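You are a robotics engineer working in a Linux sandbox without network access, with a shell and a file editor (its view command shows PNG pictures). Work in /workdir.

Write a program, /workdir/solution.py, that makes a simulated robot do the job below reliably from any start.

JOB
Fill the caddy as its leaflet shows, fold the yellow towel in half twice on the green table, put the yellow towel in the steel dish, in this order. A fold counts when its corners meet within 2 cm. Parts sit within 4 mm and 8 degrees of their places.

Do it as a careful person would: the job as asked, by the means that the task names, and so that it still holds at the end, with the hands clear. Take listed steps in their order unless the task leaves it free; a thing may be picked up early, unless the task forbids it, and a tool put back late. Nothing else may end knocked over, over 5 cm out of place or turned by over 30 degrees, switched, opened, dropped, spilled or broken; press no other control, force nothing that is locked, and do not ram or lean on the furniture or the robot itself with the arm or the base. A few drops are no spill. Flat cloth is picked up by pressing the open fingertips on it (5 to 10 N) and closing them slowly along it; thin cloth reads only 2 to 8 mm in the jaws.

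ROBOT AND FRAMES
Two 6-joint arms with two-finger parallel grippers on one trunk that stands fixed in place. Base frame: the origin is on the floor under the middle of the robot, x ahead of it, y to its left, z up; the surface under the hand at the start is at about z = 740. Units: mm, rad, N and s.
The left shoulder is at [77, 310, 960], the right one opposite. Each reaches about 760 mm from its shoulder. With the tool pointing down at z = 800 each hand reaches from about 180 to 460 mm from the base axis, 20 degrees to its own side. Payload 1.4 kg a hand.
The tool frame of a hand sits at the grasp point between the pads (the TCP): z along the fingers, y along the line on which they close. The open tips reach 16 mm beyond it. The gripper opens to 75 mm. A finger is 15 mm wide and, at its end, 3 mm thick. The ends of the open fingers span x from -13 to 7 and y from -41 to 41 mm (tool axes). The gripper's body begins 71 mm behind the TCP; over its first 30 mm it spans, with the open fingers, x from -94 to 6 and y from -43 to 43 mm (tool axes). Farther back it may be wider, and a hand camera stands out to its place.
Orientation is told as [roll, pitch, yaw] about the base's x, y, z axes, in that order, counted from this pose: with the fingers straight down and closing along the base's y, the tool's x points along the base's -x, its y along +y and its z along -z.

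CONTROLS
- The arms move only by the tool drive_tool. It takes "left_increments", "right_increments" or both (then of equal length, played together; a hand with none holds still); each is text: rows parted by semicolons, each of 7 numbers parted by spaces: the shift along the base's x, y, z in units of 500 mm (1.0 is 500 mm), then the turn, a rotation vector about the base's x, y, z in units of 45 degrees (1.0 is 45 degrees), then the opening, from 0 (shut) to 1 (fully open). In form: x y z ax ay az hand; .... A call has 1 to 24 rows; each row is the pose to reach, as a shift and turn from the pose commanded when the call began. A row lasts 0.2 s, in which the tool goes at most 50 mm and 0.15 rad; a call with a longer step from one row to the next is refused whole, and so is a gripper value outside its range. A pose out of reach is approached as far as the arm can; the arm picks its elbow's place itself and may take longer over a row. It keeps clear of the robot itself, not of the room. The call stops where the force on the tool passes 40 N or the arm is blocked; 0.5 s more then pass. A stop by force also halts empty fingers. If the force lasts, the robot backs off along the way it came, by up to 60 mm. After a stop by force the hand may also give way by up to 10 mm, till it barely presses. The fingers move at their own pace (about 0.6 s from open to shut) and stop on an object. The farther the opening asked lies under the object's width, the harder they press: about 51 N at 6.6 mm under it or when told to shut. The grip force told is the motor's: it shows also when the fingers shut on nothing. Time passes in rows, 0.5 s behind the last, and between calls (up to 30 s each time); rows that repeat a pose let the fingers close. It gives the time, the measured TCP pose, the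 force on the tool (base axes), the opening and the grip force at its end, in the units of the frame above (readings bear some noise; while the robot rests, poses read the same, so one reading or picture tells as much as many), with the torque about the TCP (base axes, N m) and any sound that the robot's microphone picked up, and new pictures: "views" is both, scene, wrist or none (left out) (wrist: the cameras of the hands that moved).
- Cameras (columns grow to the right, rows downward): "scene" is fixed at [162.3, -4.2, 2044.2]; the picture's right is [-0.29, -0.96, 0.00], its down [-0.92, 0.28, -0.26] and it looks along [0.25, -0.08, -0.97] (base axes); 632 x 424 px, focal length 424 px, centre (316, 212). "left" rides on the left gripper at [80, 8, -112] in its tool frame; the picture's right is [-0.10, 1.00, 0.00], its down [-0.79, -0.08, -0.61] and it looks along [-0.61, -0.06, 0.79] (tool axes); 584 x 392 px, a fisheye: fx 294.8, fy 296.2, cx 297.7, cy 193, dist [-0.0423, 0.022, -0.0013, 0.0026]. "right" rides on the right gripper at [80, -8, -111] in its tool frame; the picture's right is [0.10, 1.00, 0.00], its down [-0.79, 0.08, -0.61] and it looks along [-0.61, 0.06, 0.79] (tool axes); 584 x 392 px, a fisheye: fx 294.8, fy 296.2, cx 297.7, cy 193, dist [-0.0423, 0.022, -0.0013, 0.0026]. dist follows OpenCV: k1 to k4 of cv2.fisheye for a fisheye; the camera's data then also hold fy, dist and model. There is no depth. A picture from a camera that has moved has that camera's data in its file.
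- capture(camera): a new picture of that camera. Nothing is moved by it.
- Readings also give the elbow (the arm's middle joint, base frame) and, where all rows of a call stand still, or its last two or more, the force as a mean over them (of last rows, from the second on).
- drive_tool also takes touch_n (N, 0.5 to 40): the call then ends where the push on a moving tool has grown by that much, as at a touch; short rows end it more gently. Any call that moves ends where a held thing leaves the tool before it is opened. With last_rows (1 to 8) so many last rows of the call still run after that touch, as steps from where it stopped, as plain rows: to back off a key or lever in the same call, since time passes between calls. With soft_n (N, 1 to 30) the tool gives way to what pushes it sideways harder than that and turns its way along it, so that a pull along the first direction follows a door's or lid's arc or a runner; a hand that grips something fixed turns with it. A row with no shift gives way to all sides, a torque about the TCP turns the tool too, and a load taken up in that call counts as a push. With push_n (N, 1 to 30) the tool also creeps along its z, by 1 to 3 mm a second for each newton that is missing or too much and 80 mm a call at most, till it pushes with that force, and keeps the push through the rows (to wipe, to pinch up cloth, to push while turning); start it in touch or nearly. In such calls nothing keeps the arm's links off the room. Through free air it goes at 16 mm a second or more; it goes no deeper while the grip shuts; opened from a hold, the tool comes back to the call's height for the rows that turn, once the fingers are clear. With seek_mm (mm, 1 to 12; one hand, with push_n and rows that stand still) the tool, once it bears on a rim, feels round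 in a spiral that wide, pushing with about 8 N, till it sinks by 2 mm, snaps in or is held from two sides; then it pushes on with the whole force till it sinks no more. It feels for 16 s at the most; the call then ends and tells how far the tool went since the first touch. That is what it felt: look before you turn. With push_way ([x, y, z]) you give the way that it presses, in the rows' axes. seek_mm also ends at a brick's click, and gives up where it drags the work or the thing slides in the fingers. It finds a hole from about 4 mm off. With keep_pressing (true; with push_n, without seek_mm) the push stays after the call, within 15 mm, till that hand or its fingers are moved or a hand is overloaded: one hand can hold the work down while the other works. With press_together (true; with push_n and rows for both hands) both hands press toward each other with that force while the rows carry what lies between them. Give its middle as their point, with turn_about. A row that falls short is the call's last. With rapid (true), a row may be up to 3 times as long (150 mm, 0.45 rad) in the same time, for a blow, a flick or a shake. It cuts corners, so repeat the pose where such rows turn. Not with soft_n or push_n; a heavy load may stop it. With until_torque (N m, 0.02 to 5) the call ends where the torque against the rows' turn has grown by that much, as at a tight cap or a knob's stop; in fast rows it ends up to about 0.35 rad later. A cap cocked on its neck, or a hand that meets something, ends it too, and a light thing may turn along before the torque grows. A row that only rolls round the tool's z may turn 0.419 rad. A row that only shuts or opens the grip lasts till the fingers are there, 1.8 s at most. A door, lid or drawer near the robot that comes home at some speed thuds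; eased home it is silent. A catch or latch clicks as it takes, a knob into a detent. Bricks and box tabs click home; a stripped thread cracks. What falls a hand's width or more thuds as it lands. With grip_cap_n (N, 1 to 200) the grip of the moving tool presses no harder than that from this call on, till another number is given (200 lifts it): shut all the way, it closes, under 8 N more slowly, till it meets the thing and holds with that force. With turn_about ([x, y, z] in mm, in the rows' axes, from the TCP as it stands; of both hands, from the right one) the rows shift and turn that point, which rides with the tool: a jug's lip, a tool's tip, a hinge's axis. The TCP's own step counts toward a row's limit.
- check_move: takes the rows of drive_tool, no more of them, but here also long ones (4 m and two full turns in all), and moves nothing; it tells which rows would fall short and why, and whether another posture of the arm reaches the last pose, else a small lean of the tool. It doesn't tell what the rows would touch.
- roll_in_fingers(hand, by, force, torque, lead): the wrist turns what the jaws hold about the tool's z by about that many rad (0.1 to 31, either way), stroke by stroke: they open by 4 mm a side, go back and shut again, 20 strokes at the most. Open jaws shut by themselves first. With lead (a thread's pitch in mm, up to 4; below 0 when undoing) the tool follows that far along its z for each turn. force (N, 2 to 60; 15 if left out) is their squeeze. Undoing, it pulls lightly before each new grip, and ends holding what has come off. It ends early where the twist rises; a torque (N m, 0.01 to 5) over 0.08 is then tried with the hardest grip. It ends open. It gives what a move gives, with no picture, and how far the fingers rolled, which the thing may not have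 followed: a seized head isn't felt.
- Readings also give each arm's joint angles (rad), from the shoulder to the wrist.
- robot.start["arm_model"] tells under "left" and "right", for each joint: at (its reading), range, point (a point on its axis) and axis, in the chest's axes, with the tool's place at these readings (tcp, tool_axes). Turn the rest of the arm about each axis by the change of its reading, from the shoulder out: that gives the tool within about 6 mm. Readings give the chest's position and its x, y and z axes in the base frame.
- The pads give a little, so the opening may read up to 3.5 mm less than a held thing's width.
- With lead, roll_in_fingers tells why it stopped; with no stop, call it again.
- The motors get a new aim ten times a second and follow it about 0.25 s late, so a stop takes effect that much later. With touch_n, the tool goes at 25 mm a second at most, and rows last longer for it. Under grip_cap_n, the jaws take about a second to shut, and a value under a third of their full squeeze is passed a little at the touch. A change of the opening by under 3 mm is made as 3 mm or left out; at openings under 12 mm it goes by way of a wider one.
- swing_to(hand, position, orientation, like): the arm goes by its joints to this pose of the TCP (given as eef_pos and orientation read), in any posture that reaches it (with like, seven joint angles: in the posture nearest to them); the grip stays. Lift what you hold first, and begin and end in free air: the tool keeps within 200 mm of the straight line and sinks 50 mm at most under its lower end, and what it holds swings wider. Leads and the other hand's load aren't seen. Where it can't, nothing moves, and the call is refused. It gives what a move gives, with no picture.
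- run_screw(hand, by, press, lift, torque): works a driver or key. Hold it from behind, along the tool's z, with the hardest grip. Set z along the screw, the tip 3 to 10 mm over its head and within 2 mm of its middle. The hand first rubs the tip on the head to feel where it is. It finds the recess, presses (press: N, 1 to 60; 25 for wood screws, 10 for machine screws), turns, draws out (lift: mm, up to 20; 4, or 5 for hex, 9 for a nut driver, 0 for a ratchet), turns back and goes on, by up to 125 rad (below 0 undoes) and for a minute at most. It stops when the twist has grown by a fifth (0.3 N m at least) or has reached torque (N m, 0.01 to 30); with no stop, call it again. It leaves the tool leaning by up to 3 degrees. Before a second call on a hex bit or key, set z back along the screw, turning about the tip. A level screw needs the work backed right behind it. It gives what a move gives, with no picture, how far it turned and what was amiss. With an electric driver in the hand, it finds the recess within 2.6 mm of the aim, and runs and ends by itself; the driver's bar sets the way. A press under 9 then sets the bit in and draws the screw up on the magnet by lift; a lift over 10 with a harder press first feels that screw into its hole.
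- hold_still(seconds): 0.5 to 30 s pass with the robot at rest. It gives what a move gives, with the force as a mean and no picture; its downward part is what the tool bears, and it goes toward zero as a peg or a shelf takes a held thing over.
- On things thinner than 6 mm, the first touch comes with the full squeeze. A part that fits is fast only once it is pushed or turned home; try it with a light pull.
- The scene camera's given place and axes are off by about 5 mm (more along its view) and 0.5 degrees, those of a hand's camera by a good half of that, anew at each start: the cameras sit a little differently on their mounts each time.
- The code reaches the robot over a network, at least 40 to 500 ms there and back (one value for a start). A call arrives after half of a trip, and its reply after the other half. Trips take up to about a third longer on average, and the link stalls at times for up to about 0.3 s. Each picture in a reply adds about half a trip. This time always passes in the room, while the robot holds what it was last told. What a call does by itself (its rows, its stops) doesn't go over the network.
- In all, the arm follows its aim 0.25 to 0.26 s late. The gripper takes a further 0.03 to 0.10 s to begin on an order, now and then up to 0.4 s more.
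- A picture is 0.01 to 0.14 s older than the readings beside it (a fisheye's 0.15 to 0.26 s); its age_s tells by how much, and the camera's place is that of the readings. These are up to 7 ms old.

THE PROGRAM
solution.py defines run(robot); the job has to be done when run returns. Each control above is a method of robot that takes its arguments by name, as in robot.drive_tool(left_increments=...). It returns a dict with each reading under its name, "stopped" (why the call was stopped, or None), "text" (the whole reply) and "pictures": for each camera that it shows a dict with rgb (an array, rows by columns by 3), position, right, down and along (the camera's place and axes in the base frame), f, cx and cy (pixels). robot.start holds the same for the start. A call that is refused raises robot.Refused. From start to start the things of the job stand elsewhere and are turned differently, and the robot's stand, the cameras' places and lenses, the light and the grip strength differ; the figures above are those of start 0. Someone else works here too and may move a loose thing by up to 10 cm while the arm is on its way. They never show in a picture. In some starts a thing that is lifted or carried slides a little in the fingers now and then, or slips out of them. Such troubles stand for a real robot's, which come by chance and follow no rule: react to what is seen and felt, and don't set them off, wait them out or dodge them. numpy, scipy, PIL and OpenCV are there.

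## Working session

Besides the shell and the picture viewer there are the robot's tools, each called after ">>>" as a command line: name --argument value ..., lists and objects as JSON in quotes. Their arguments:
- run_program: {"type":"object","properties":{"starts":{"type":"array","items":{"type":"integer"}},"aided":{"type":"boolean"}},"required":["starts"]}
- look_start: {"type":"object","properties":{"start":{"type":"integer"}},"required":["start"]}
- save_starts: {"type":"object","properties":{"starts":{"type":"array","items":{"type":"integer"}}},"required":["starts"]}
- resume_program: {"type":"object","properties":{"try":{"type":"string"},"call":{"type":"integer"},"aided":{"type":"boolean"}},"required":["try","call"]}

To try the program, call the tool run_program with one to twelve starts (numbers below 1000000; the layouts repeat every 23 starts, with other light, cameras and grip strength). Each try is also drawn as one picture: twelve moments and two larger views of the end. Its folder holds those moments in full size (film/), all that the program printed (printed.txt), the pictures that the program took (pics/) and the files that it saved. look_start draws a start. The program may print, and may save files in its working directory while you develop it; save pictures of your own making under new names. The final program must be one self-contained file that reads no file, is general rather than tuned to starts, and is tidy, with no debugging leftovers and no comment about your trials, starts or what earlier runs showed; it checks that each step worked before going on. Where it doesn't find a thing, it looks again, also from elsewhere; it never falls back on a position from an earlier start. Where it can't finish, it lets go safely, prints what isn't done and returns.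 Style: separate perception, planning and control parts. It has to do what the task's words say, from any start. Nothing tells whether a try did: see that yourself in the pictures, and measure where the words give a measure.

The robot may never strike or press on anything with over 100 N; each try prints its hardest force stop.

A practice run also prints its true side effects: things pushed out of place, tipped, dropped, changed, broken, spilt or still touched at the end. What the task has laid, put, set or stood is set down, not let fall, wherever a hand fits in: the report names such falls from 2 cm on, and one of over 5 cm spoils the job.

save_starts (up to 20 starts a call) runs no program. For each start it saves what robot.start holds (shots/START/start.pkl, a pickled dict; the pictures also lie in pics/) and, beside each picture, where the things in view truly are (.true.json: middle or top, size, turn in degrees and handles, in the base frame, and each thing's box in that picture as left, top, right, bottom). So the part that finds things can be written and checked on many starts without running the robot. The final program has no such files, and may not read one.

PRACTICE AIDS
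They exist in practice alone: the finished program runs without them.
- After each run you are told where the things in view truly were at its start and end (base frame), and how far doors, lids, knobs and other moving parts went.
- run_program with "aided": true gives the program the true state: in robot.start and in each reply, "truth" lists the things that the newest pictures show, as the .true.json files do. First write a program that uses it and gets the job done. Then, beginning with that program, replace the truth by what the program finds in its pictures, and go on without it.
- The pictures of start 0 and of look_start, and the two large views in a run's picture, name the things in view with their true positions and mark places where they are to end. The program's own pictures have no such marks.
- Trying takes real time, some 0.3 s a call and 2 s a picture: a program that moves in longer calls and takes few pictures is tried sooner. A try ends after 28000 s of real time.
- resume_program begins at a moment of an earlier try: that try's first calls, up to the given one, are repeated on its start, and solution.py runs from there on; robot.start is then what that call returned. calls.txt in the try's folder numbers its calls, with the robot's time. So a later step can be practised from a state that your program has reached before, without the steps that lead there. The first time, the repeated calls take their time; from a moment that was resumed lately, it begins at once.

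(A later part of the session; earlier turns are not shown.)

```bash
cd /workdir; cat src/a_geom.py src/b_calib.py
```

```text
import functools
import itertools
import math

import cv2
import numpy as np
from scipy import ndimage, optimize
from scipy.spatial import distance
from scipy.spatial.transform import Rotation

# ======================================================================================
# Geometry
# ======================================================================================
SIDES = ("left", "right")
UP = np.array([0.0, 0.0, 1.0])
FINGERS_DOWN = np.diag([-1.0, 1.0, -1.0])


def unit(v):
    v = np.asarray(v, float)
    return v / max(np.linalg.norm(v), 1e-12)


def wrap(angle):
    return (angle + math.pi) % (2 * math.pi) - math.pi


def skew(v):
    return np.array([[0.0, -v[2], v[1]], [v[2], 0.0, -v[0]], [-v[1], v[0], 0.0]])


def rot(vector):
    """Rotation matrix of a rotation vector."""
    angle = math.sqrt(vector[0] ** 2 + vector[1] ** 2 + vector[2] ** 2)
    if angle < 1e-12:
        return np.eye(3)
    k = skew(np.asarray(vector, float) / angle)
    return np.eye(3) + math.sin(angle) * k + (1 - math.cos(angle)) * (k @ k)


def rotvec(matrix):
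    return cv2.Rodrigues(np.ascontiguousarray(matrix))[0].ravel()


def rot_z(angle):
    return rot((0.0, 0.0, angle))


def heading(angle):
    return np.array([math.cos(angle), math.sin(angle), 0.0])


def bearing(v):
    return math.atan2(v[1], v[0])


def at_height(point, z):
    return np.array([point[0], point[1], z], float)


def hand_axes(yaw, tilt=0.0, lean=0.0):
    """Tool axes: fingers down, camera looking along `yaw`, tips tilted that way and leant to its left."""
    return rot_z(yaw) @ rot((lean, 0.0, 0.0)) @ rot((0.0, -tilt, 0.0)) @ FINGERS_DOWN


class Pose:
    """A rigid placement: position p (mm) and axes R (as columns)."""

    def __init__(self, p, R):
        self.p = np.array(p, float)
        self.R = np.array(R, float)

    def __matmul__(self, other):
        return Pose(self.p + self.R @ other.p, self.R @ other.R)

    def inverse(self):
        return Pose(-self.R.T @ self.p, self.R.T)

    def to_world(self, points):
        return np.asarray(points, float) @ self.R.T + self.p

    def to_local(self, points):
        return (np.asarray(points, float) - self.p) @ self.R

    def shifted(self, shift):
        return Pose(self.p + np.asarray(shift, float), self.R)

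    def nudged(self, twist):
        """Shifted by twist[:3] and turned about its own origin by twist[3:], both in world axes."""
        return Pose(self.p + twist[:3], rot(twist[3:6]) @ self.R)

    def twist_to(self, other):
        return np.concatenate([other.p - self.p, rotvec(other.R @ self.R.T)])

    def toward(self, other, share):
        return self.nudged(self.twist_to(other) * share)


class Kinematics:
    """Forward and inverse kinematics of one arm, built from the robot's own arm model."""

    MOVING = (0, 1, 3, 4, 5, 6)
    SQUARE = np.array([0.0, 0.0, math.pi / 2, math.pi / 2, math.pi / 2, 0.0])

    def __init__(self, model, chest):
        pick = list(self.MOVING)
        self.limits = np.array(model["range"], float)[pick]
        self.zero = np.array(model["at"], float)[pick]
        self.axes = np.array([unit(a) for a in np.array(model["axis"], float)[pick]])
        self.points = np.array(model["point"], float)[pick] + chest
        self.tool = Pose(np.array(model["tcp"]) + chest,
                         Rotation.from_matrix(np.array(model["tool_axes"]).T).as_matrix())
        self.tool, self.points, self.axes = self.chain(self.SQUARE)
        self.axes = np.round(self.axes)
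        self.tool.R = FINGERS_DOWN.copy()
        self.zero = self.SQUARE
        self.base = self.points[0]
        self.upper = (self.points[2] - self.points[1])[[0, 2]]
        self.fore = (self.points[3] - self.points[2])[[0, 2]]
        self.drop = self.points[3][2] - self.points[4][2]
        self.wrist_in_tool = self.tool.to_local(at_height(self.points[5], self.points[4][2]))

    def chain(self, q):
        """The tool's pose, with a point on each joint's axis and that axis."""
        R, p = np.eye(3), np.zeros(3)
        points, axes = [], []
        for axis, point, turn in zip(self.axes, self.points, np.asarray(q) - self.zero):
            points.append(R @ point + p)
            axes.append(R @ axis)
            step = rot(axis * turn)
            p = p + R @ (point - step @ point)
            R = R @ step
        return Pose(R @ self.tool.p + p, R @ self.tool.R), np.array(points), np.array(axes)

    def forward(self, q):
        return self.chain(q)[0]

    def inverse(self, pose):
        """Elbow-up joint angles and their least margin to any limit (negative: out of reach)."""
        wrist = pose.to_world(self.wrist_in_tool)
        azimuth = bearing(wrist - self.base)
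        R = rot_z(-azimuth) @ pose.R
        z = R[:, 2]
        side = math.asin(min(1.0, max(-1.0, z[1])))
        pitch = math.atan2(-z[0], -z[2])
        rest = (rot((0.0, pitch, 0.0)) @ rot((side, 0.0, 0.0))).T @ R @ FINGERS_DOWN.T
        roll = math.atan2(rest[1, 0], rest[0, 0])
        out = math.hypot(*(wrist - self.base)[:2]) - (self.points[1][0] - self.base[0])
        u = out + self.drop * math.sin(pitch)
        v = wrist[2] - self.points[1][2] + self.drop * math.cos(pitch)
        a, b, c = math.hypot(*self.upper), math.hypot(*self.fore), math.hypot(u, v)
        stretch = (a + b - 6.0 - c) / 60.0
        c = min(max(c, abs(a - b) + 1.0), a + b - 1e-6)
        inner = math.acos((a * a + c * c - b * b) / (2 * a * c))
        bend = math.pi - math.acos((a * a + b * b - c * c) / (2 * a * b))
        shoulder = math.atan2(u, v) - inner - math.atan2(*self.upper)
        elbow = bend - (math.atan2(*self.fore) - math.atan2(*self.upper))
        q = self.SQUARE + np.array([azimuth * self.axes[0][2], shoulder, elbow, pitch - shoulder - elbow,
                                    side * self.axes[4][0], roll * self.axes[5][2]])
        return q, min(stretch, float(np.min(q - self.limits[:, 0])), float(np.min(self.limits[:, 1] - q)))

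    def margin(self, pose):
        return self.inverse(pose)[1]

    def azimuth(self, point):
        return bearing(np.asarray(point)[:2] - self.base[:2])


class Camera:
    """A pinhole or fisheye camera; the axes of its pose are the picture's right, down and along."""

    def __init__(self, picture, pose=None):
        self.picture = picture
        axes = np.array([picture["right"], picture["down"], picture["along"]], float).T
        self.pose = pose or Pose(picture["position"], Rotation.from_matrix(axes).as_matrix())
        self.focal = np.array([picture["f"], picture.get("fy", picture["f"])], float)
        self.centre = np.array([picture["cx"], picture["cy"]], float)
        self.dist = np.array(picture["dist"], float) if picture.get("model") == "fisheye" else None
        self.height, self.width = picture["rgb"].shape[:2]

    def at(self, pose):
        return Camera(self.picture, pose)

    def _bend(self, theta):
        t2, k = theta * theta, self.dist
        return theta * (1 + t2 * (k[0] + t2 * (k[1] + t2 * (k[2] + t2 * k[3]))))

    def project_local(self, local):
        if self.dist is None:
            return local[..., :2] / np.maximum(local[..., 2:], 1e-6) * self.focal + self.centre
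        across = np.maximum(np.hypot(local[..., 0], local[..., 1]), 1e-9)
        scale = self._bend(np.minimum(np.arctan2(across, local[..., 2]), 1.6)) / across
        return local[..., :2] * scale[..., None] * self.focal + self.centre

    def project(self, points):
        return self.project_local(self.pose.to_local(points))

    def local_rays(self, pixels):
        flat = (np.asarray(pixels, float) - self.centre) / self.focal
        size = np.maximum(np.linalg.norm(flat, axis=-1), 1e-9)
        if self.dist is None:
            theta = np.arctan(size)
        else:
            table = np.linspace(0.0, 1.6, 800)
            theta = np.interp(size, self._bend(table), table)
        return np.concatenate([flat * (np.sin(theta) / size)[..., None], np.cos(theta)[..., None]], axis=-1)

    def rays(self, pixels):
        return self.local_rays(pixels) @ self.pose.R.T

    def on_plane(self, pixels, z):
        rays = self.rays(pixels)
        reach = (z - self.pose.p[2]) / np.minimum(rays[..., 2], -1e-3)
        return self.pose.p + rays * reach[..., None]


def note(*a):  # build: drop
    import dev; dev.note(*a)  # build: drop
from a_geom import *  # build: drop

# ======================================================================================
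# Perception: pictures and edges
# ======================================================================================
TABLE_Z = 740.0
TABLE_HALF = np.array([360.0, 600.0])
TABLE_RGB = np.array([103.0, 130.0, 112.0])
LENS_RADIUS = 305.0

# A finger in its tool frame: thickness along the edge that faces the camera, and the far edge.
FINGER_Z = np.array([14.0, 8.0, 0.0, -8.0, -16.0, -24.0, -32.0, -40.0, -48.0, -56.0, -68.0])
FINGER_THICK = np.array([1.8, 2.8, 4.1, 5.2, 7.0, 10.2, 13.3, 16.4, 19.5, 23.0, 25.0])
FINGER_FAR_Z = np.array([16.0, 10.0, 0.0, -10.0, -20.0, -30.0, -42.0, -56.0, -68.0])
FINGER_FAR_X = np.array([-6.0, -10.8, -19.0, -25.2, -31.6, -37.7, -60.0, -98.0, -100.0])
FINGER_TIP = 16.0


def finger_thickness(z):
    return np.interp(-np.asarray(z, float), -FINGER_Z, FINGER_THICK)


def finger_far_edge(z):
    return np.interp(-np.asarray(z, float), -FINGER_FAR_Z, FINGER_FAR_X)


def sample(image, pixels):
    """Bilinear samples of a float image; NaN outside it."""
    shape = pixels.shape[:-1]
    flat = np.asarray(pixels, np.float32).reshape(-1, 2)
    count = len(flat)
    grid = np.zeros((count // 1024 + 1, 1024, 2), np.float32)
    grid.reshape(-1, 2)[:count] = flat
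    values = cv2.remap(image, grid, None, cv2.INTER_LINEAR, borderValue=(np.nan,) * 4)
    return values.reshape((-1,) + image.shape[2:])[:count].reshape(shape + image.shape[2:])


def greenness(rgb):
    return rgb[..., 1] - 0.5 * (rgb[..., 0] + rgb[..., 2])


def is_table(rgb):
    r, g, b = rgb[..., 0], rgb[..., 1], rgb[..., 2]
    return (g > 1.09 * r) & (g > 1.02 * b) & (g < 1.55 * r) & (g < 1.42 * b) & (g > 45)


def is_wood(rgb):
    r, g, b = rgb[..., 0], rgb[..., 1], rgb[..., 2]
    return (r > 1.17 * g) & (r > 1.35 * b) & (r > 95)


def balanced(rgb):
    """The picture with exposure and colour cast evened out against the green table."""
    rgb = rgb.astype(np.float32)
    soft = cv2.blur(rgb, (5, 5))[::3, ::3]
    r, g, b = soft[..., 0], soft[..., 1], soft[..., 2]
    table = (g > 1.1 * r) & (g > 0.95 * b) & (g < 1.6 * r) & (g > 30)
    if table.sum() < 150:
        return rgb
    return rgb * (TABLE_RGB / np.median(soft[table], axis=0)).astype(np.float32)


class Curve:
    """Points along an outline, with its direction and the way out of the thing at each."""

    def __init__(self, points, along, outward):
        self.points = np.asarray(points, float)
        self.along = np.broadcast_to(np.asarray(along, float), self.points.shape)
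        self.outward = np.broadcast_to(np.asarray(outward, float), self.points.shape)

    @staticmethod
    def join(curves):
        return Curve(*(np.vstack([getattr(c, name) for c in curves]) for name in ("points", "along", "outward")))

    @staticmethod
    def line(start, end, outward, spacing):
        count = max(2, int(np.linalg.norm(np.subtract(end, start)) / spacing))
        return Curve(np.linspace(start, end, count), unit(np.subtract(end, start)), outward)

    @staticmethod
    def circle(centre, radius, count, sign=1.0):
        angles = np.linspace(0, 2 * math.pi, count, endpoint=False)
        spokes = np.stack([np.cos(angles), np.sin(angles), 0 * angles], axis=1)
        return Curve(np.asarray(centre) + radius * spokes, np.cross(UP, spokes), sign * spokes)

    def placed(self, pose):
        return Curve(pose.to_world(self.points), self.along @ pose.R.T, self.outward @ pose.R.T)

    def in_picture(self, camera):
        """Pixels of the points, and the picture's unit normals that lead out of the thing."""
        pixels = camera.project(self.points)
        along = camera.project(self.points + 0.3 * self.along) - pixels
        normals = np.stack([along[:, 1], -along[:, 0]], axis=1)
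        normals /= np.linalg.norm(normals, axis=1, keepdims=True) + 1e-9
        side = np.sum((camera.project(self.points + 0.3 * self.outward) - pixels) * normals, axis=1)
        return pixels, normals * np.where(side < 0, -1.0, 1.0)[:, None]


def profiles(image, pixels, normals, offsets):
    """The image across an outline, smoothed a little along it."""
    along = np.stack([-normals[:, 1], normals[:, 0]], axis=1)
    line = pixels[:, None] + normals[:, None] * offsets[:, None]
    return sum(sample(image, line + along[:, None] * k) for k in (-1, 0, 1)) / 3


def peak_offsets(strength, offsets, least, choice=None):
    """Sub-pixel place of the highest peak in each row, and whether it is a sound one."""
    known = np.isfinite(strength)
    strength = np.where(known, strength, 0.0)
    rows = np.arange(len(strength))
    best = np.clip((strength if choice is None else np.nan_to_num(choice)).argmax(axis=1), 2, len(offsets) - 3)
    best += np.stack([strength[rows, best + k] for k in (-1, 0, 1)]).argmax(axis=0) - 1
    before, top, after = (strength[rows, best + k] for k in (-1, 0, 1))
    sound = (top > least) & (top >= before) & (top >= after) & known[rows, best - 1] & known[rows, best + 1]
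    shift = 0.5 * (before - after) / np.minimum(before - 2 * top + after, -1e-6)
    return offsets[best] + np.clip(shift, -1, 1) * (offsets[1] - offsets[0]), sound


def falling_edges(image, pixels, normals, reach, least, inside_over=None):
    """Where the image falls most steeply on the way out across an outline."""
    offsets = np.arange(-reach - 2.0, reach + 2.01, 0.5)
    values = profiles(image, pixels, normals, offsets)
    fall = values[:, :-4] - values[:, 4:]
    choice = None if inside_over is None else fall * np.exp(-np.maximum(inside_over - values[:, :-4], 0) / 30)
    shift, sound = peak_offsets(fall, offsets[2:-2], least, choice)
    return pixels + normals * shift[:, None], sound & (np.isfinite(fall).mean(axis=1) > 0.7)


def robust_fit(residuals, start, information, steps, spread, dilution=1.0, rounds=3):
    """Gauss-Newton with Cauchy weights and a zero-mean prior; gives the state and its covariance."""
    state = np.array(start, float)
    base = residuals(state)
    slopes = np.stack([(residuals(state + step) - base) / step.sum() for step in np.diag(steps)], axis=1)
    origin, errors = state.copy(), base
    for _ in range(rounds):
        weights = 1.0 / (1.0 + (errors / spread) ** 2) ** 1.5 / (spread * dilution) ** 2
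        total = slopes.T @ (slopes * weights[:, None]) + information
        state = state - np.linalg.solve(total, slopes.T @ (weights * errors) + information @ state)
        errors = base + slopes @ (state - origin)
    return state, np.linalg.inv(total), errors


def finger_outline(width):
    """Both fingers' outlines as the hand's own camera sees them, in the tool frame."""
< truncated lines 363-429 >
... state, np.diag(spread ** -2), spread / 100, max(0.3, reach / 4), 2.0)[0]
    return nominal.nudged(state)


# ======================================================================================
# Perception: the caddy and the table, and the arms' errors measured against them
# ======================================================================================
CADDY_HALF = np.array([110.0, 56.0])
CADDY_TOP = TABLE_Z + 24.0
CADDY_HOLES = {"bowl": (-66.0, -12.0, 24.25), "brush": (-4.0, 20.0, 16.25), "flask": (44.0, 18.0, 18.75),
               "wax": (-4.0, -30.0, 11.75), "oil": (41.0, -34.0, 12.25), "talc": (87.0, -16.0, 14.55)}


class Grid:
    """A level raster over the table: rows run along the frame's x, columns along its y."""

    def __init__(self, low, high, cell, frame=None):
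        self.low, self.cell = np.array(low, float), float(cell)
        self.frame = frame or Pose(np.zeros(3), np.eye(3))
        self.shape = tuple(int(n) + 1 for n in (np.array(high, float) - self.low) / cell)

    def points(self, z):
        cells = np.stack(np.indices(self.shape), axis=-1)
        return self.place(cells, z)

    def place(self, cells, z):
        flat = self.low + np.asarray(cells, float) * self.cell
        points = self.frame.to_world(np.concatenate([flat, np.zeros(flat.shape[:-1] + (1,))], axis=-1))
        points[..., 2] = z
        return points

    def cells(self, points):
        return (self.frame.to_local(points)[..., :2] - self.low) / self.cell

    def lookup(self, values, points, outside=0.0):
        cells = np.moveaxis(self.cells(points), -1, 0)
        return ndimage.map_coordinates(np.asarray(values, np.float32), cells, order=1, cval=outside)


def caddy_outline(empty):
    curves = [Curve.circle((x, y, 0.0), r, 32, -1.0) for name, (x, y, r) in CADDY_HOLES.items() if name in empty]
    hx, hy = CADDY_HALF
    for sign in (1.0, -1.0):
        curves.append(Curve.line((5 - hx, sign * hy, 0), (hx - 5, sign * hy, 0), (0, sign, 0), 4.5))
        curves.append(Curve.line((sign * hx, 5 - hy, 0), (sign * hx, hy - 5, 0), (sign, 0, 0), 4.5))
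    return Curve.join(curves)


def caddy_pose(state):
    return Pose((state[0], state[1], CADDY_TOP), rot_z(state[2]))


def search_caddy(view, grid, yaws, empty):
    """Best match of the caddy's top within the grid: its score (0 to 1) and (x, y, yaw)."""
    rgb = view.colours(grid.points(CADDY_TOP))
    layers = [np.where(np.isfinite(rgb[..., 0]), np.where(is_wood(rgb), 1.0, -1.0), 0.0).astype(np.float32),
              is_table(rgb).astype(np.float32)]
    half = int(140 / grid.cell)
    offsets = np.stack(np.indices((2 * half + 1,) * 2), axis=-1) * grid.cell - half * grid.cell
    best = (-1.0, None)
    for yaw in yaws:
        local = offsets @ rot_z(yaw)[:2, :2]
        beyond = np.max(np.abs(local) - CADDY_HALF, axis=-1)
        top = np.where(beyond < 0, 0.35, 0.0)
        for name, (x, y, radius) in CADDY_HOLES.items():
            gap = np.hypot(local[..., 0] - x, local[..., 1] - y) - radius
            top[(gap < 5) & (beyond < 0)] = 1.0 if name in empty else 0.0
            top[gap < 0] = -1.0 if name in empty else 0.0
        ring = np.where((beyond > 0) & (beyond < 14), 0.8, 0.0)
        score = sum(cv2.filter2D(layer, -1, kernel.astype(np.float32), borderType=cv2.BORDER_CONSTANT)
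                    for layer, kernel in zip(layers, (top - 0.5 * ring, ring - np.maximum(top, 0))))
        score /= np.abs(top).sum() + 1.5 * ring.sum()
        cell = np.unravel_index(score.argmax(), score.shape)
        if score[cell] > best[0]:
            best = (float(score[cell]), np.array([*grid.place(cell, 0.0)[:2], yaw]))
    return best


def table_pose(state):
    return Pose((state[0], state[1], TABLE_Z), rot_z(state[2]))


def table_outline(state):
    hx, hy = TABLE_HALF
    curves = []
    for sign in (1.0, -1.0):
        curves.append(Curve.line((25 - hx, sign * hy, 0), (hx - 25, sign * hy, 0), (0, sign, 0), 11.0))
        curves.append(Curve.line((sign * hx, 25 - hy, 0), (sign * hx, hy - 25, 0), (sign, 0, 0), 11.0))
    return Curve.join(curves).placed(table_pose(state))


def search_table(views):
    """A first guess at the table's (x, y, yaw): where its top covers the green that the views show."""
    best = (-np.inf, None)
    for yaw in np.radians(np.arange(-20.0, 20.1, 2.0)):
        grid = Grid((-100, -1200), (1300, 1000), 10.0, Pose(np.zeros(3), rot_z(yaw)))
        points = grid.points(TABLE_Z)
        evidence = np.zeros(grid.shape, np.float32)
        for view in views:
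            rgb = view.colours(points)
            sight = view.camera.pose.p - points
            steep = np.clip(sight[..., 2] / np.linalg.norm(sight, axis=-1) - 0.25, 0.0, 1.0)
            evidence += np.where(is_table(rgb), 1.0, -0.25) * np.isfinite(rgb[..., 0]) * steep
        size = tuple(int(n) | 1 for n in 2 * TABLE_HALF[::-1] / grid.cell)
        score = cv2.boxFilter(evidence, -1, size, normalize=False, borderType=cv2.BORDER_CONSTANT)
        cell = np.unravel_index(score.argmax(), score.shape)
        if score[cell] > best[0]:
            best = (score[cell], np.array([*grid.place(cell, 0.0)[:2], yaw]))
    return best[1]


class ArmErrors:
    """How a hand's true pose differs from its readings: joint zeros, sag, the base's and the hand's seat."""

    SPREAD = np.array([0.015, 0.015, 0.015, 0.025, 0.03, 0.025] + [0.002, 0.004, 0.008, 0.015]
                      + [5.0, 3.0, 3.0, 0.005, 0.012] + [1.5, 1.5, 1.5, 0.005, 0.005, 0.015])
    TYPICAL = np.array([0.0, 0.008, 0.008, -0.025, 0.0, 0.0] + [0.0] * 4 + [-4.0, 0, 0, 0, -0.02] + [0.0] * 6)
    SIZE = len(SPREAD)
    PLAY = math.radians(0.1)

    def __init__(self, kinematics):
        self.kinematics = kinematics

    def loads(self, q):
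        """Rough gravity torques (N m) on the four joints that sag."""
        tool, points, axes = self.kinematics.chain(q)
        masses = ((1, (points[1] + points[2]) / 2, 1.0), (2, (points[2] + points[3]) / 2, 0.9),
                  (3, points[3], 0.4), (4, (points[3] + points[5]) / 2, 0.4), (5, tool.to_world((-35, 0, -100)), 0.7))
        return np.array([sum(-0.0098 * mass * ((centre - points[j])[1] * axes[j][0] - (centre - points[j])[0] * axes[j][1])
                             for link, centre, mass in masses if link >= j) for j in range(1, 5)]), tool

    def true_tool(self, read, q, state):
        loads, nominal = self.loads(q)
        bent = q + state[:6]
        bent[1:5] += state[6:10] * loads
        base = Pose(self.kinematics.base, np.eye(3))
        seat = base.nudged(np.array([*state[10:15], 0.0])) @ base.inverse()
        return seat @ self.kinematics.forward(bent) @ nominal.inverse() @ read @ Pose(state[15:18], rot(state[18:21]))

    def slopes(self, q, point):
        """Twist of the hand about `point` for each unit of the state."""
        tool, points, axes = self.kinematics.chain(q)
        joints = np.vstack([np.cross(axes, point - points).T, axes.T])
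        eye, none = np.eye(3), np.zeros((3, 3))
        base_turn = np.vstack([np.cross(eye, point - self.kinematics.base).T, eye])[:, :2]
        hand_turn = np.vstack([np.cross(tool.R.T, point - tool.p).T, tool.R])
        return np.hstack([joints, joints[:, 1:5] * self.loads(q)[0], np.vstack([eye, none]), base_turn,
                          np.vstack([tool.R, none]), hand_turn])


class Calibration:
    """A Kalman filter over both arms' errors and the poses of the table and the caddy."""

    TABLE = slice(2 * ArmErrors.SIZE, 2 * ArmErrors.SIZE + 3)
    CADDY = slice(2 * ArmErrors.SIZE + 3, 2 * ArmErrors.SIZE + 6)
    STEPS = np.array([0.01] * 3 + [1e-4] * 3 + [0.01, 0.01, 1e-4] * 2)

    def __init__(self, kinematics):
        self.errors = {side: ArmErrors(kinematics[side]) for side in SIDES}
        self.slices = {side: slice(k * ArmErrors.SIZE, (k + 1) * ArmErrors.SIZE) for k, side in enumerate(SIDES)}
        self.state = np.concatenate([ArmErrors.TYPICAL, ArmErrors.TYPICAL, np.zeros(6)])
        self.covariance = np.diag(np.concatenate([ArmErrors.SPREAD, ArmErrors.SPREAD, np.ones(6)]) ** 2)
        self.mounts = {}
        self.has_table = self.has_caddy = False

    @property
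    def caddy(self):
        return caddy_pose(self.state[self.CADDY])

    @property
    def table(self):
        return table_pose(self.state[self.TABLE])

    def inside_table(self, points):
        """How far inside the table's edges the points lie."""
        return np.min(TABLE_HALF - np.abs(self.table.to_local(points)[..., :2]), axis=-1)

    def _restart(self, part, values, spread):
        self.state[part] = values
        self.covariance[part, :] = self.covariance[:, part] = 0.0
        self.covariance[part, part] = np.diag(np.square(spread))

    def set_table(self, values):
        self._restart(self.TABLE, values, (30.0, 30.0, 0.05))
        self.has_table = True

    def set_caddy(self, values):
        self._restart(self.CADDY, values, (25.0, 25.0, 0.1))
        self.has_caddy = True

    def loosen_caddy(self, shift):
        self.covariance[self.CADDY, self.CADDY] += np.diag(np.square((shift, shift, shift / 100)))

    def true_tool(self, side, read, q):
        return self.errors[side].true_tool(read, q, self.state[self.slices[side]])

    def reading_for(self, side, wanted):
        """The pose that the arm must read for its hand truly to be at `wanted`."""
        read = wanted
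        for _ in range(2):
            true = self.true_tool(side, read, self.errors[side].kinematics.inverse(read)[0])
            read = wanted @ true.inverse() @ read
        return read

    def place(self, view):
        """Give the view the pose that the arm's model predicts."""
        view.tool = self.true_tool(view.side, view.tool_read, view.q)
        view.camera = view.camera.at(view.tool @ self.mounts[view.side])
        view.slack = Pose(np.zeros(3), np.eye(3))

    def _prior(self, view):
        slopes = self.errors[view.side].slopes(view.q, view.camera.pose.p)
        link = np.zeros((12, len(self.state)))
        link[:6, self.slices[view.side]] = slopes
        link[6:, self.TABLE.start:] = np.eye(6)
        prior = link @ self.covariance @ link.T
        prior[:6, :6] += slopes[:, :6] @ slopes[:, :6].T * ArmErrors.PLAY ** 2 + np.diag([0.1] * 3 + [1e-7] * 3)
        return link, prior

    def _scene(self, view, local, outline):
        camera = view.camera.at(view.camera.pose.nudged(local[:6]))
        caddy = outline.placed(caddy_pose(self.state[self.CADDY] + local[9:]))
        return camera, Curve.join([caddy, table_outline(self.state[self.TABLE] + local[6:9])])

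    def _match(self, view, prior, guess, outline, hidden, with_caddy):
        """Fit the outlines to the picture: the local state, its covariance, and the caddy's seen and matched points."""
        count = len(outline.points)
        red, green = np.ascontiguousarray(view.rgb[..., 0]), greenness(view.rgb)
        local, covariance, information = guess, prior, np.linalg.inv(prior)
        seen = matched = 0
        for caddy_reach, table_reach, spread in ((7, 0, 2.0), (4, 30, 1.5), (3, 14, 1.0), (2, 5, 0.5), (2, 2, 0.3)):
            camera, curve = self._scene(view, local, outline)
            pixels, normals = curve.in_picture(camera)
            sight = curve.points - camera.pose.p
            length = np.linalg.norm(sight, axis=1)
            usable = np.isfinite(sample(red, pixels)) & ~hidden(camera.pose.p, curve.points)
            usable &= (-sight[:, 2] > 0.25 * length) & (length < 750)
            usable[:count] &= with_caddy
            usable[count:] &= (np.sum(sight * curve.outward, axis=1)[count:] > 3.0) & self.has_table & (table_reach > 0)
            on_caddy = falling_edges(red, pixels[:count], normals[:count], caddy_reach, 14.0)
            on_table = falling_edges(green, pixels[count:], normals[count:], max(table_reach, 2), 8.0)
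            edges, sound = (np.concatenate(pair) for pair in zip(on_caddy, on_table))
            sound[count:] &= is_table(sample(view.rgb, edges[count:] - 3 * normals[count:]))
            sound[count:] &= sample(green, edges[count:] + 3 * normals[count:]) < 7
            sound &= usable
            if sound.sum() < 8:
                continue
            widths = np.where(np.arange(len(sound)) < count, spread, 1.5 * spread + table_reach / 6)[sound]

            def residuals(state):
                camera, curve = self._scene(view, state, outline)
                return np.sum((camera.project(curve.points[sound]) - edges[sound]) * normals[sound], axis=1)

            local, covariance, errors = robust_fit(residuals, local, information, self.STEPS, widths, 2.5, 4)
            seen, matched = usable[:count].sum(), np.sum(np.abs(errors[:sound[:count].sum()]) < 0.7)
        return local, covariance, seen, matched

    def absorb(self, view, empty, hidden):
        """Refine the view's pose and learn from it. Tells whether the caddy was seen (None: not in view)."""
        self.place(view)
        outline = caddy_outline(empty)
        guess, found = np.zeros(12), None
        link, prior = self._prior(view)
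        points = self.caddy.to_world(outline.points)
        in_view = np.isfinite(view.colours(points)[:, 0]) & ~hidden(view.camera.pose.p, points)
        sight = self.caddy.p - view.camera.pose.p
        if self.has_caddy and in_view.sum() >= 50 and -sight[2] > 0.3 * np.linalg.norm(sight):
            shift = np.hstack([np.eye(3), -skew(sight)])[:2] @ np.eye(12)[:6] - np.eye(12)[9:11]
            doubt = math.sqrt(np.trace(shift @ prior @ shift.T))
            if doubt > 2.5:
                reach = min(3.5 * doubt, 60.0) + 140
                grid = Grid(self.caddy.p[:2] - reach, self.caddy.p[:2] + reach, 2.0)
                turns = np.linspace(-1, 1, 7) * 2 * math.sqrt(prior[5, 5] + prior[11, 11])
                place = search_caddy(view, grid, self.state[self.CADDY][2] + turns, empty)[1]
                shift = np.vstack([shift, np.eye(12)[5] - np.eye(12)[11]])
                miss = self.state[self.CADDY] - place
                guess = prior @ shift.T @ np.linalg.solve(shift @ prior @ shift.T + np.diag((1.0, 1.0, 4e-4)), miss)
            local, covariance, seen, matched = self._match(view, prior, guess, outline, hidden, True)
            found = matched >= max(30, 0.5 * seen) and local @ np.linalg.solve(prior, local) < 60
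        if not found:
            local, covariance, _, _ = self._match(view, prior, np.zeros(12), outline, hidden, False)
            if local @ np.linalg.solve(prior, local) > 40:
                return found
        refined = view.camera.pose.nudged(local[:6])
        gain = self.covariance @ link.T @ np.linalg.inv(prior)
        self.state += gain @ local
        self.covariance -= gain @ (prior - covariance) @ gain.T
        self.place(view)
        view.slack = view.camera.pose @ refined.inverse()
        view.camera = view.camera.at(refined)
        view.tool = refined @ self.mounts[view.side].inverse()
        return found
```

```bash
cd /workdir; sed -n 125,215p src/b_calib.py; cat src/d_towel.py src/d_scene.py
```

```text
    shift, sound = peak_offsets(fall, offsets[2:-2], least, choice)
    return pixels + normals * shift[:, None], sound & (np.isfinite(fall).mean(axis=1) > 0.7)


def robust_fit(residuals, start, information, steps, spread, dilution=1.0, rounds=3):
    """Gauss-Newton with Cauchy weights and a zero-mean prior; gives the state and its covariance."""
    state = np.array(start, float)
    base = residuals(state)
    slopes = np.stack([(residuals(state + step) - base) / step.sum() for step in np.diag(steps)], axis=1)
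    origin, errors = state.copy(), base
    for _ in range(rounds):
        weights = 1.0 / (1.0 + (errors / spread) ** 2) ** 1.5 / (spread * dilution) ** 2
        total = slopes.T @ (slopes * weights[:, None]) + information
        state = state - np.linalg.solve(total, slopes.T @ (weights * errors) + information @ state)
        errors = base + slopes @ (state - origin)
    return state, np.linalg.inv(total), errors


def finger_outline(width):
    """Both fingers' outlines as the hand's own camera sees them, in the tool frame."""
    curves = []
    for sign in (1.0, -1.0):
        z = np.arange(13.0, -47.0, -1.5)
        slope = finger_thickness(z - 0.5) - finger_thickness(z + 0.5)
        points = np.stack([7.0 + (16.0 - z) / 40, sign * (width / 2 + finger_thickness(z)), z], axis=1)
        curves.append(Curve(points, np.stack([0 * z, sign * slope, 0 * z - 1], axis=1), (0, sign, 0)))
        curves.append(Curve([(7.0, sign * (width / 2 + t), 13.5) for t in (0.9, 1.2, 1.5)], (0, 1, 0), UP))
        if width > 30:
            z = np.arange(9.0, -29.0, -1.5)
            points = np.stack([finger_far_edge(z), 0 * z + sign * width / 2, z], axis=1)
            curves.append(Curve(points, (-0.7, 0, -1), (0, -sign, 0)))
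    return Curve.join(curves)


def hand_shadow(camera, width):
    """Pixels that the hand itself covers, or that lie outside the lens; `camera` is in the tool frame."""
    mask = np.zeros((camera.height, camera.width), np.uint8)
    solids = [[(x, y, z) for x in (-94, -40, 7) for y in np.linspace(-50, 50, 7) for z in (-70, -90, -140)],
              [(x, y, z) for x in (-40, 7) for y in np.linspace(-48, 48, 7) for z in (-56, -70)]]
    for sign in (1.0, -1.0):
        for levels in ((16.0, 8.0, 0.0, -10.0), (-10.0, -25.0, -42.0, -56.0, -68.0)):
            solids.append([(x, sign * (width / 2 + t), z) for z in levels
                           for x, t in ((7.5, 0.0), (7.5, finger_thickness(z)), (finger_far_edge(z), 0.0))])
    for solid in solids:
        pixels = np.round(camera.project(np.array(solid, float))).astype(np.int32)
        cv2.fillConvexPoly(mask, cv2.convexHull(pixels), 1)
    rows, columns = np.ogrid[:camera.height, :camera.width]
    outside = np.hypot(columns - camera.centre[0], rows - camera.centre[1]) > LENS_RADIUS
    return (cv2.dilate(mask, np.ones((5, 5), np.uint8)) > 0) | outside


class View:
    """A hand camera's picture (NaN where the hand hides the scene) and where it was taken from."""

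    def __init__(self, side, picture, tool_read, q, width):
        self.side, self.tool_read, self.q, self.width = side, tool_read, q, width
        self.camera = Camera(picture)
        self.whole = balanced(picture["rgb"])
        self.rgb = self.whole
        self.tool = tool_read
        self.slack = Pose(np.zeros(3), np.eye(3))

    def mask_hand(self, mount):
        self.rgb = self.whole.copy()
        self.rgb[hand_shadow(self.camera.at(mount), self.width)] = np.nan

    def colours(self, points):
        return sample(self.rgb, self.camera.project(points))


def measure_mount(views, nominal):
    """The camera's true place on the hand, from the fingers' outlines in its pictures."""
    spread = np.array([3.0, 3.0, 3.0, 0.004, 0.004, 0.004])
    state = np.zeros(6)
    for reach in (14.0, 8.0, 4.0, 2.5, 2.0):
        found = []
        for view in views:
            outline = finger_outline(view.width)
            pixels, normals = outline.in_picture(view.camera.at(nominal.nudged(state)))
            edges, sound = falling_edges(-view.whole[..., 1], pixels, normals, reach, 15.0, inside_over=-75.0)
            found.append((outline.points[sound], edges[sound], normals[sound]))
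        points, edges, normals = (np.vstack(part) for part in zip(*found))

        def residuals(twist):
            return np.sum((views[0].camera.at(nominal.nudged(twist)).project(points) - edges) * normals, axis=1)

        state = robust_fit(residuals, state, np.diag(spread ** -2), spread / 100, max(0.3, reach / 4), 2.0)[0]
    return nominal.nudged(state)


# ======================================================================================
from c_things import *  # build: drop

# ======================================================================================
# Perception: the towel
# ======================================================================================
CLOTH_Z = TABLE_Z + 3.0
TOWEL_WIDTH, TOWEL_LENGTH = 278.0, 385.0


def fit_line(points):
    """A point on the best straight line through the points, its direction and their scatter about it."""
    middle = points.mean(axis=0)
    values, vectors = np.linalg.eigh((points - middle).T @ (points - middle) / len(points))
    direction = vectors[:, -1] * (np.sign(vectors[:, -1] @ (points[-1] - points[0])) or 1.0)
    return middle, direction, math.sqrt(max(values[-2], 0.0))


def crossing(first, second):
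    """Where two level lines (point, direction) meet."""
    (p, u), (q, v) = first[:2], second[:2]
    return p + u * np.cross(q - p, v)[2] / (np.cross(u, v)[2] + 1e-9)


class Corner:
    """A corner of the outline; `ahead` leaves it anticlockwise along the outline and `behind` clockwise."""

    def __init__(self, point, ahead, behind, flaw, index):
        self.point, self.ahead, self.behind, self.flaw, self.index = point, ahead, behind, flaw, index
        self.inward = unit(ahead + behind)

    def placed(self, pose):
        return Corner(pose.to_world(self.point), pose.R @ self.ahead, pose.R @ self.behind, self.flaw, self.index)


class Hem:
    """A short side of the towel that lies free between two corners, named as seen from outside the cloth."""

    def __init__(self, left, right):
        self.left, self.right = left, right
        self.span, self.along = np.linalg.norm(right.point - left.point), unit(right.point - left.point)
        self.flaw = left.flaw + right.flaw


class TowelMap:
    """The towel's outline on the table, put together from views."""

    STEP = 2.0

    def __init__(self, middle, half=450.0, cell=2.0, z=CLOTH_Z):
        self.grid, self.z = Grid(np.asarray(middle)[:2] - half, np.asarray(middle)[:2] + half, cell), z
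        self.points = self.grid.points(z)
        self.rgb = np.full(self.points.shape, np.nan, np.float32)
        self.quality = np.zeros(self.grid.shape)
        self.bare = np.zeros(self.grid.shape, bool)
        self.mask = self.bare.copy()
        self.outline = np.zeros((0, 3))
        self.eyes = []

    def add(self, view, hidden=None):
        rgb = view.colours(self.points)
        sight = view.camera.pose.p - self.points
        length = np.linalg.norm(sight, axis=-1)
        quality = np.where(np.isfinite(rgb[..., 0]), (sight[..., 2] / length) ** 3 * 300.0 / (length + 300.0), 0.0)
        if hidden is not None:
            quality[hidden(view.camera.pose.p, self.points)] = 0.0
        better = quality > self.quality
        self.rgb[better], self.quality[better] = rgb[better], quality[better]
        self.bare |= ndimage.binary_erosion(is_table(rgb) & (quality > 0.1))
        self.eyes.append(view.camera.pose.p)
        self._trace()

    def _trace(self):
        mask = ndimage.binary_closing(is_towel(self.rgb) & ~self.bare, iterations=2)
        labels, count = ndimage.label(ndimage.binary_opening(mask))
        sizes = np.bincount(labels.ravel())[1:] * self.grid.cell ** 2
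        if count == 0 or sizes.max() < 1500.0:
            self.mask, self.outline = np.zeros_like(mask), np.zeros((0, 3))
            return
        self.mask = ndimage.binary_fill_holes(ndimage.binary_dilation(labels == sizes.argmax() + 1) & mask)
        fine = cv2.resize(cv2.GaussianBlur(self.mask.astype(np.float32), (0, 0), 0.7), None, fx=2, fy=2)
        contours = cv2.findContours((fine > 0.42).astype(np.uint8), cv2.RETR_EXTERNAL, cv2.CHAIN_APPROX_NONE)[0]
        points = self.grid.place(max(contours, key=len)[:, 0, ::-1] / 2.0 - 0.25, self.z)
        points = ndimage.gaussian_filter1d(points, 1.0, axis=0, mode="wrap")
        points = points[::-1] if np.cross(points, np.roll(points, -1, axis=0))[:, 2].sum() < 0 else points
        run = np.concatenate([[0.0], np.cumsum(np.linalg.norm(np.diff(points, axis=0), axis=1))])
        self.outline = np.stack([np.interp(np.arange(0.0, run[-1], self.STEP), run, axis) for axis in points.T], 1)

    @property
    def area(self):
        return self.mask.sum() * self.grid.cell ** 2

    @property
    def middle(self):
        return self.points[self.mask].mean(axis=0)

    def doubtful(self, least=0.2):
        """Points of the outline next to which the table has not been seen well."""
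        near = ndimage.minimum_filter(self.quality, 7)
        return self.outline[self.grid.lookup(near, self.outline) < least]

    def stretch(self, index, first, last):
        """The outline from `first` to `last` mm onward from the point with this index."""
        steps = np.arange(round(first / self.STEP), round(last / self.STEP), 1 if last > first else -1)
        return self.outline[(index + steps) % len(self.outline)]

    def corners(self):
        """The outline's convex corners, those most like a flat, free corner of the cloth first."""
        if len(self.outline) < 60:
            return []
        ahead, behind = (np.roll(self.outline, k, axis=0) - self.outline for k in (-10, 10))
        angles = np.arctan2(np.cross(ahead, behind)[:, 2], np.sum(ahead * behind, axis=1)) % (2 * math.pi)
        peaks = (angles == ndimage.minimum_filter1d(angles, 17, mode="wrap")) & (angles < 2.5)
        shade = np.nan_to_num(self.rgb[..., 0])
        seen = ndimage.minimum_filter(self.quality, 5) > 0.05
        corners = []
        for index in np.flatnonzero(peaks):
            lines = [fit_line(self.stretch(index, sign * 6.0, sign * 46.0)) for sign in (1.0, -1.0)]
            point, angle = crossing(*lines), math.acos(np.clip(lines[0][1] @ lines[1][1], -1.0, 1.0))
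            blunt = np.linalg.norm(self.stretch(index, -10.0, 10.0) - point, axis=1).min()
            point = point if blunt < 8.0 else self.outline[index]
            patch = point + np.array([a * lines[0][1] + b * lines[1][1]
                                      for a in range(7, 46, 4) for b in range(7, 46, 4) if a + b < 62])
            tones = self.grid.lookup(shade, patch)
            flaw = ((angle - math.pi / 2) / 0.3) ** 2 + (max(blunt - 2.0, 0.0) / 3.0) ** 2
            flaw += (lines[0][2] ** 2 + lines[1][2] ** 2) / 1.2 ** 2 + (tones.std() / (tones.mean() + 1) / 0.1) ** 2
            if self.grid.lookup(seen, self.stretch(index, -20.0, 20.0)).min() > 0.5:
                corners.append(Corner(point, lines[0][1], lines[1][1], math.sqrt(flaw), index))
        return sorted(corners, key=lambda corner: corner.flaw)

    def corner_near(self, point, reach=30.0):
        near = [corner for corner in self.corners() if np.linalg.norm((corner.point - point)[:2]) < reach]
        return near[0] if near else None

    def hems(self, worst=2.0):
        """The stretches of the outline that are short sides of the towel, the flattest first."""
        hems = []
        for left, right in itertools.permutations([corner for corner in self.corners() if corner.flaw < worst], 2):
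            hem, run = Hem(left, right), self.STEP * ((right.index - left.index) % len(self.outline))
            if not -55.0 < hem.span - TOWEL_WIDTH < 12.0 or run > 1.08 * hem.span:
                continue
            edge, inward = self.stretch(left.index, 16.0, run - 16.0), np.cross(UP, hem.along)
            border = np.concatenate([edge + depth * inward for depth in (8.0, 14.0, 20.0, 26.0)])
            shades = self.grid.lookup(np.nan_to_num(self.rgb[..., 0]), border)
            even = np.abs((edge - left.point) @ inward).max() < 20.0
            if even and shades.std() < 0.08 * shades.mean() and min(left.ahead @ hem.along, -right.behind @ hem.along) > 0.92:
                hems.append(hem)
        return sorted(hems, key=lambda hem: hem.flaw)


class Heap(Thing):
    """The towel as something to keep clear of: a mound over its outline."""

    def __init__(self, towel):
        self.grid, self.middle = towel.grid, towel.middle
        self.gaps = towel.grid.cell * (ndimage.distance_transform_edt(~towel.mask)
                                       - ndimage.distance_transform_edt(towel.mask))

    def distance(self, points):
        gaps, heights = self.grid.lookup(self.gaps, points, 200.0), np.asarray(points)[..., 2] - TABLE_Z
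        return np.maximum(np.maximum(gaps + 8.0, heights - 55.0), 0.7 * (gaps + heights))

    def hides(self, eye, points):
        rays = line_of_sight(eye, points)[0]
        return np.any([self.distance(points - back * rays) < -3.0 for back in (10.0, 25.0, 40.0)], axis=0)
from d_towel import *  # build: drop

# ======================================================================================
# Perception: the scene as a whole
# ======================================================================================
# The plate that carries the arms reaches out over the table.
PLATE = Block.box(Pose((0.0, 0.0, 841.0), np.eye(3)), (168.0, 500.0, 16.0))
HOLE_DEPTH = 17.0
# Where each part belongs, in the leaflet's order: its hole, and its foot's height above that hole's floor.
SEATS = {"bowl": ("bowl", 0.0), "soap": ("bowl", 4.0), "lid": ("bowl", 36.0), "wax": ("wax", 0.0),
         "oil": ("oil", 0.0), "talc": ("talc", 0.0), "flask": ("flask", 0.0), "brush": ("brush", 0.0)}


def seat_in_caddy(name):
    hole, rise = SEATS[name]
    return Pose((*CADDY_HOLES[hole][:2], rise - HOLE_DEPTH), np.eye(3))


class Scene:
    """Where the things are, kept up to date from the views."""

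    def __init__(self, calibration):
        self.calibration = calibration
        self.things = {}
        self.seated = {}
        self.lost = set()

    @property
    def empty_holes(self):
        return [name for name in CADDY_HOLES if name not in self.seated]

    def seat(self, name):
        return self.calibration.caddy @ seat_in_caddy(name)

    def hidden(self, *but, held=()):
        return hidden_by([thing for name, thing in self.things.items() if name not in but] + [PLATE, *held])

    def follow_caddy(self):
        caddy = self.calibration.caddy
        half_height = (CADDY_TOP - TABLE_Z) / 2
        self.things["caddy"] = Block.box(caddy.shifted(-half_height * UP), (*CADDY_HALF, half_height))
        for name, place in self.seated.items():
            self.things[name] = Solid(SHAPES[name], caddy @ place)

    def align(self, view, held=()):
        """Place the view exactly, by the caddy and the table's edges. Tells whether the caddy was where it is thought to be."""
        found = self.calibration.absorb(view, self.empty_holes, self.hidden("caddy", held=held))
        if self.calibration.has_caddy:
            self.follow_caddy()
        return found

    def find_caddy(self, views, held=()):
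        """Search the views for the caddy (near its last place, if it had one), and confirm it by its edges."""
        calibration = self.calibration
        known, last = calibration.has_caddy, calibration.state[calibration.CADDY].copy()
        grid = Grid(last[:2] - 250.0, last[:2] + 250.0, 3.0) if known else Grid((50.0, -750.0), (800.0, 750.0), 4.0)
        yaws = last[2] + np.arange(-0.9, 0.91, 0.075) if known else np.arange(0.0, 2 * math.pi, 0.1)
        for view in views:
            score, place = search_caddy(view, grid, yaws, self.empty_holes)
            if score > 0.3:
                calibration.set_caddy(place)
                self.follow_caddy()
                if self.align(view, held):
                    return True
        calibration.set_caddy(last)
        calibration.has_caddy = known
        self.follow_caddy()
        return False

    def free_feet(self, views, middle=None, reach=None):
        """Places on the table that the views show as not bare and that no large thing takes up."""
        points = table_grid(self.calibration, 5.0).points(TABLE_Z).reshape(-1, 3)
        keep = top_view(views, points, "table") < 0.62
        keep &= np.any([np.isfinite(view.colours(points)[:, 0]) for view in views], axis=0)
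        for name in {"caddy", "dish", "leaflet"} & set(self.things):
            keep &= self.things[name].distance(points + 5.0 * UP) > 3.0
        return points[keep if middle is None else keep & (np.linalg.norm(points - middle, axis=1) < reach)]

    def find_part(self, name, views, feet):
        """Search these places for a loose part; tells whether it was found."""
        for _ in range(3):
            score, foot = search_part(views, SHAPES[name], feet) if len(feet) else (0.0, None)
            if score < 0.3:
                break
            near = sorted(views, key=lambda view: -part_evidence(view, SHAPES[name], foot[None])[1][0])[:3]
            part, share = fit_part(near, Solid.standing(SHAPES[name], foot), on_level(4.0), self.hidden(name, "towel"))
            if share > 0.45:
                self.things[name] = part
                self.lost.discard(name)
                return True
            feet = feet[np.linalg.norm(feet - foot, axis=1) > 15.0]
        self.lost.add(name)
        return False

    def take_in(self, views, in_hand=()):
        """Find everything anew in views of the whole table."""
        self.things = {}
        for view in views:
            self.calibration.place(view)
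        if not self.find_caddy(views):
            self.things = {}
            return
        for view in views:
            self.align(view)
        if not self.calibration.has_table:
            self.calibration.set_table(search_table(views))
            for view in views + views:
                self.align(view)
        for name, search in (("dish", search_dish), ("leaflet", search_leaflet)):
            thing = search(views, self.calibration)
            self.things.update({name: thing} if thing else {})
        feet = self.free_feet(views)
        for name in SEATS:
            if name not in self.seated and name not in in_hand:
                self.find_part(name, views, feet)
        towel = TowelMap(self.calibration.table.p, TABLE_HALF[1], 4.0)
        for view in views:
            towel.add(view)
        if towel.area:
            self.things["towel"] = Heap(towel)

    def check_parts(self, view, held=()):
        """See whether the loose parts that the view should show are still there, and follow those that are not."""
        for name in [name for name in SEATS if name in self.things and name not in self.seated]:
            part = self.things[name]
            axis = part.pose.to_world(np.outer((0.1, 0.5, 0.9), part.shape.height * UP))
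            agreement, weight = part_evidence(view, part.shape, part.pose.p[None])
            if weight[0] < 0.45 or self.hidden(name, held=held)(view.camera.pose.p, axis).any():
                continue
            fitted, share = fit_part([view], part, on_level(3.0), self.hidden(name, held=held))
            if share > 0.45:
                self.things[name] = fitted
            elif agreement[0] < 0.25:
                self.find_part(name, [view], self.free_feet([view], part.pose.p, 130.0))

    def shows_soap_in_bowl(self, view):
        """Whether the bowl stands in its hole and is pink where the seated soap has its top."""
        seat = self.seat("soap")
        top = seat.to_world(Curve.circle((0.0, 0.0, SHAPES["soap"].height), 10.0, 24).points)
        pink = likeness(view.colours(top), COLOUR_NAMES.index("pink"))
        bowl = fit_part([view], self.things["bowl"], on_level(1.0, 1.0, 0.02), hidden_by([PLATE]), (4.0, 2.5, 2.0))
        note('soap', np.sum(pink > 0.1), np.isfinite(pink).sum(), np.nanmedian(pink), bowl[1])
        return np.sum(pink > 0.05) >= max(8, 0.7 * np.isfinite(pink).sum()) and bowl[1] > 0.3
```

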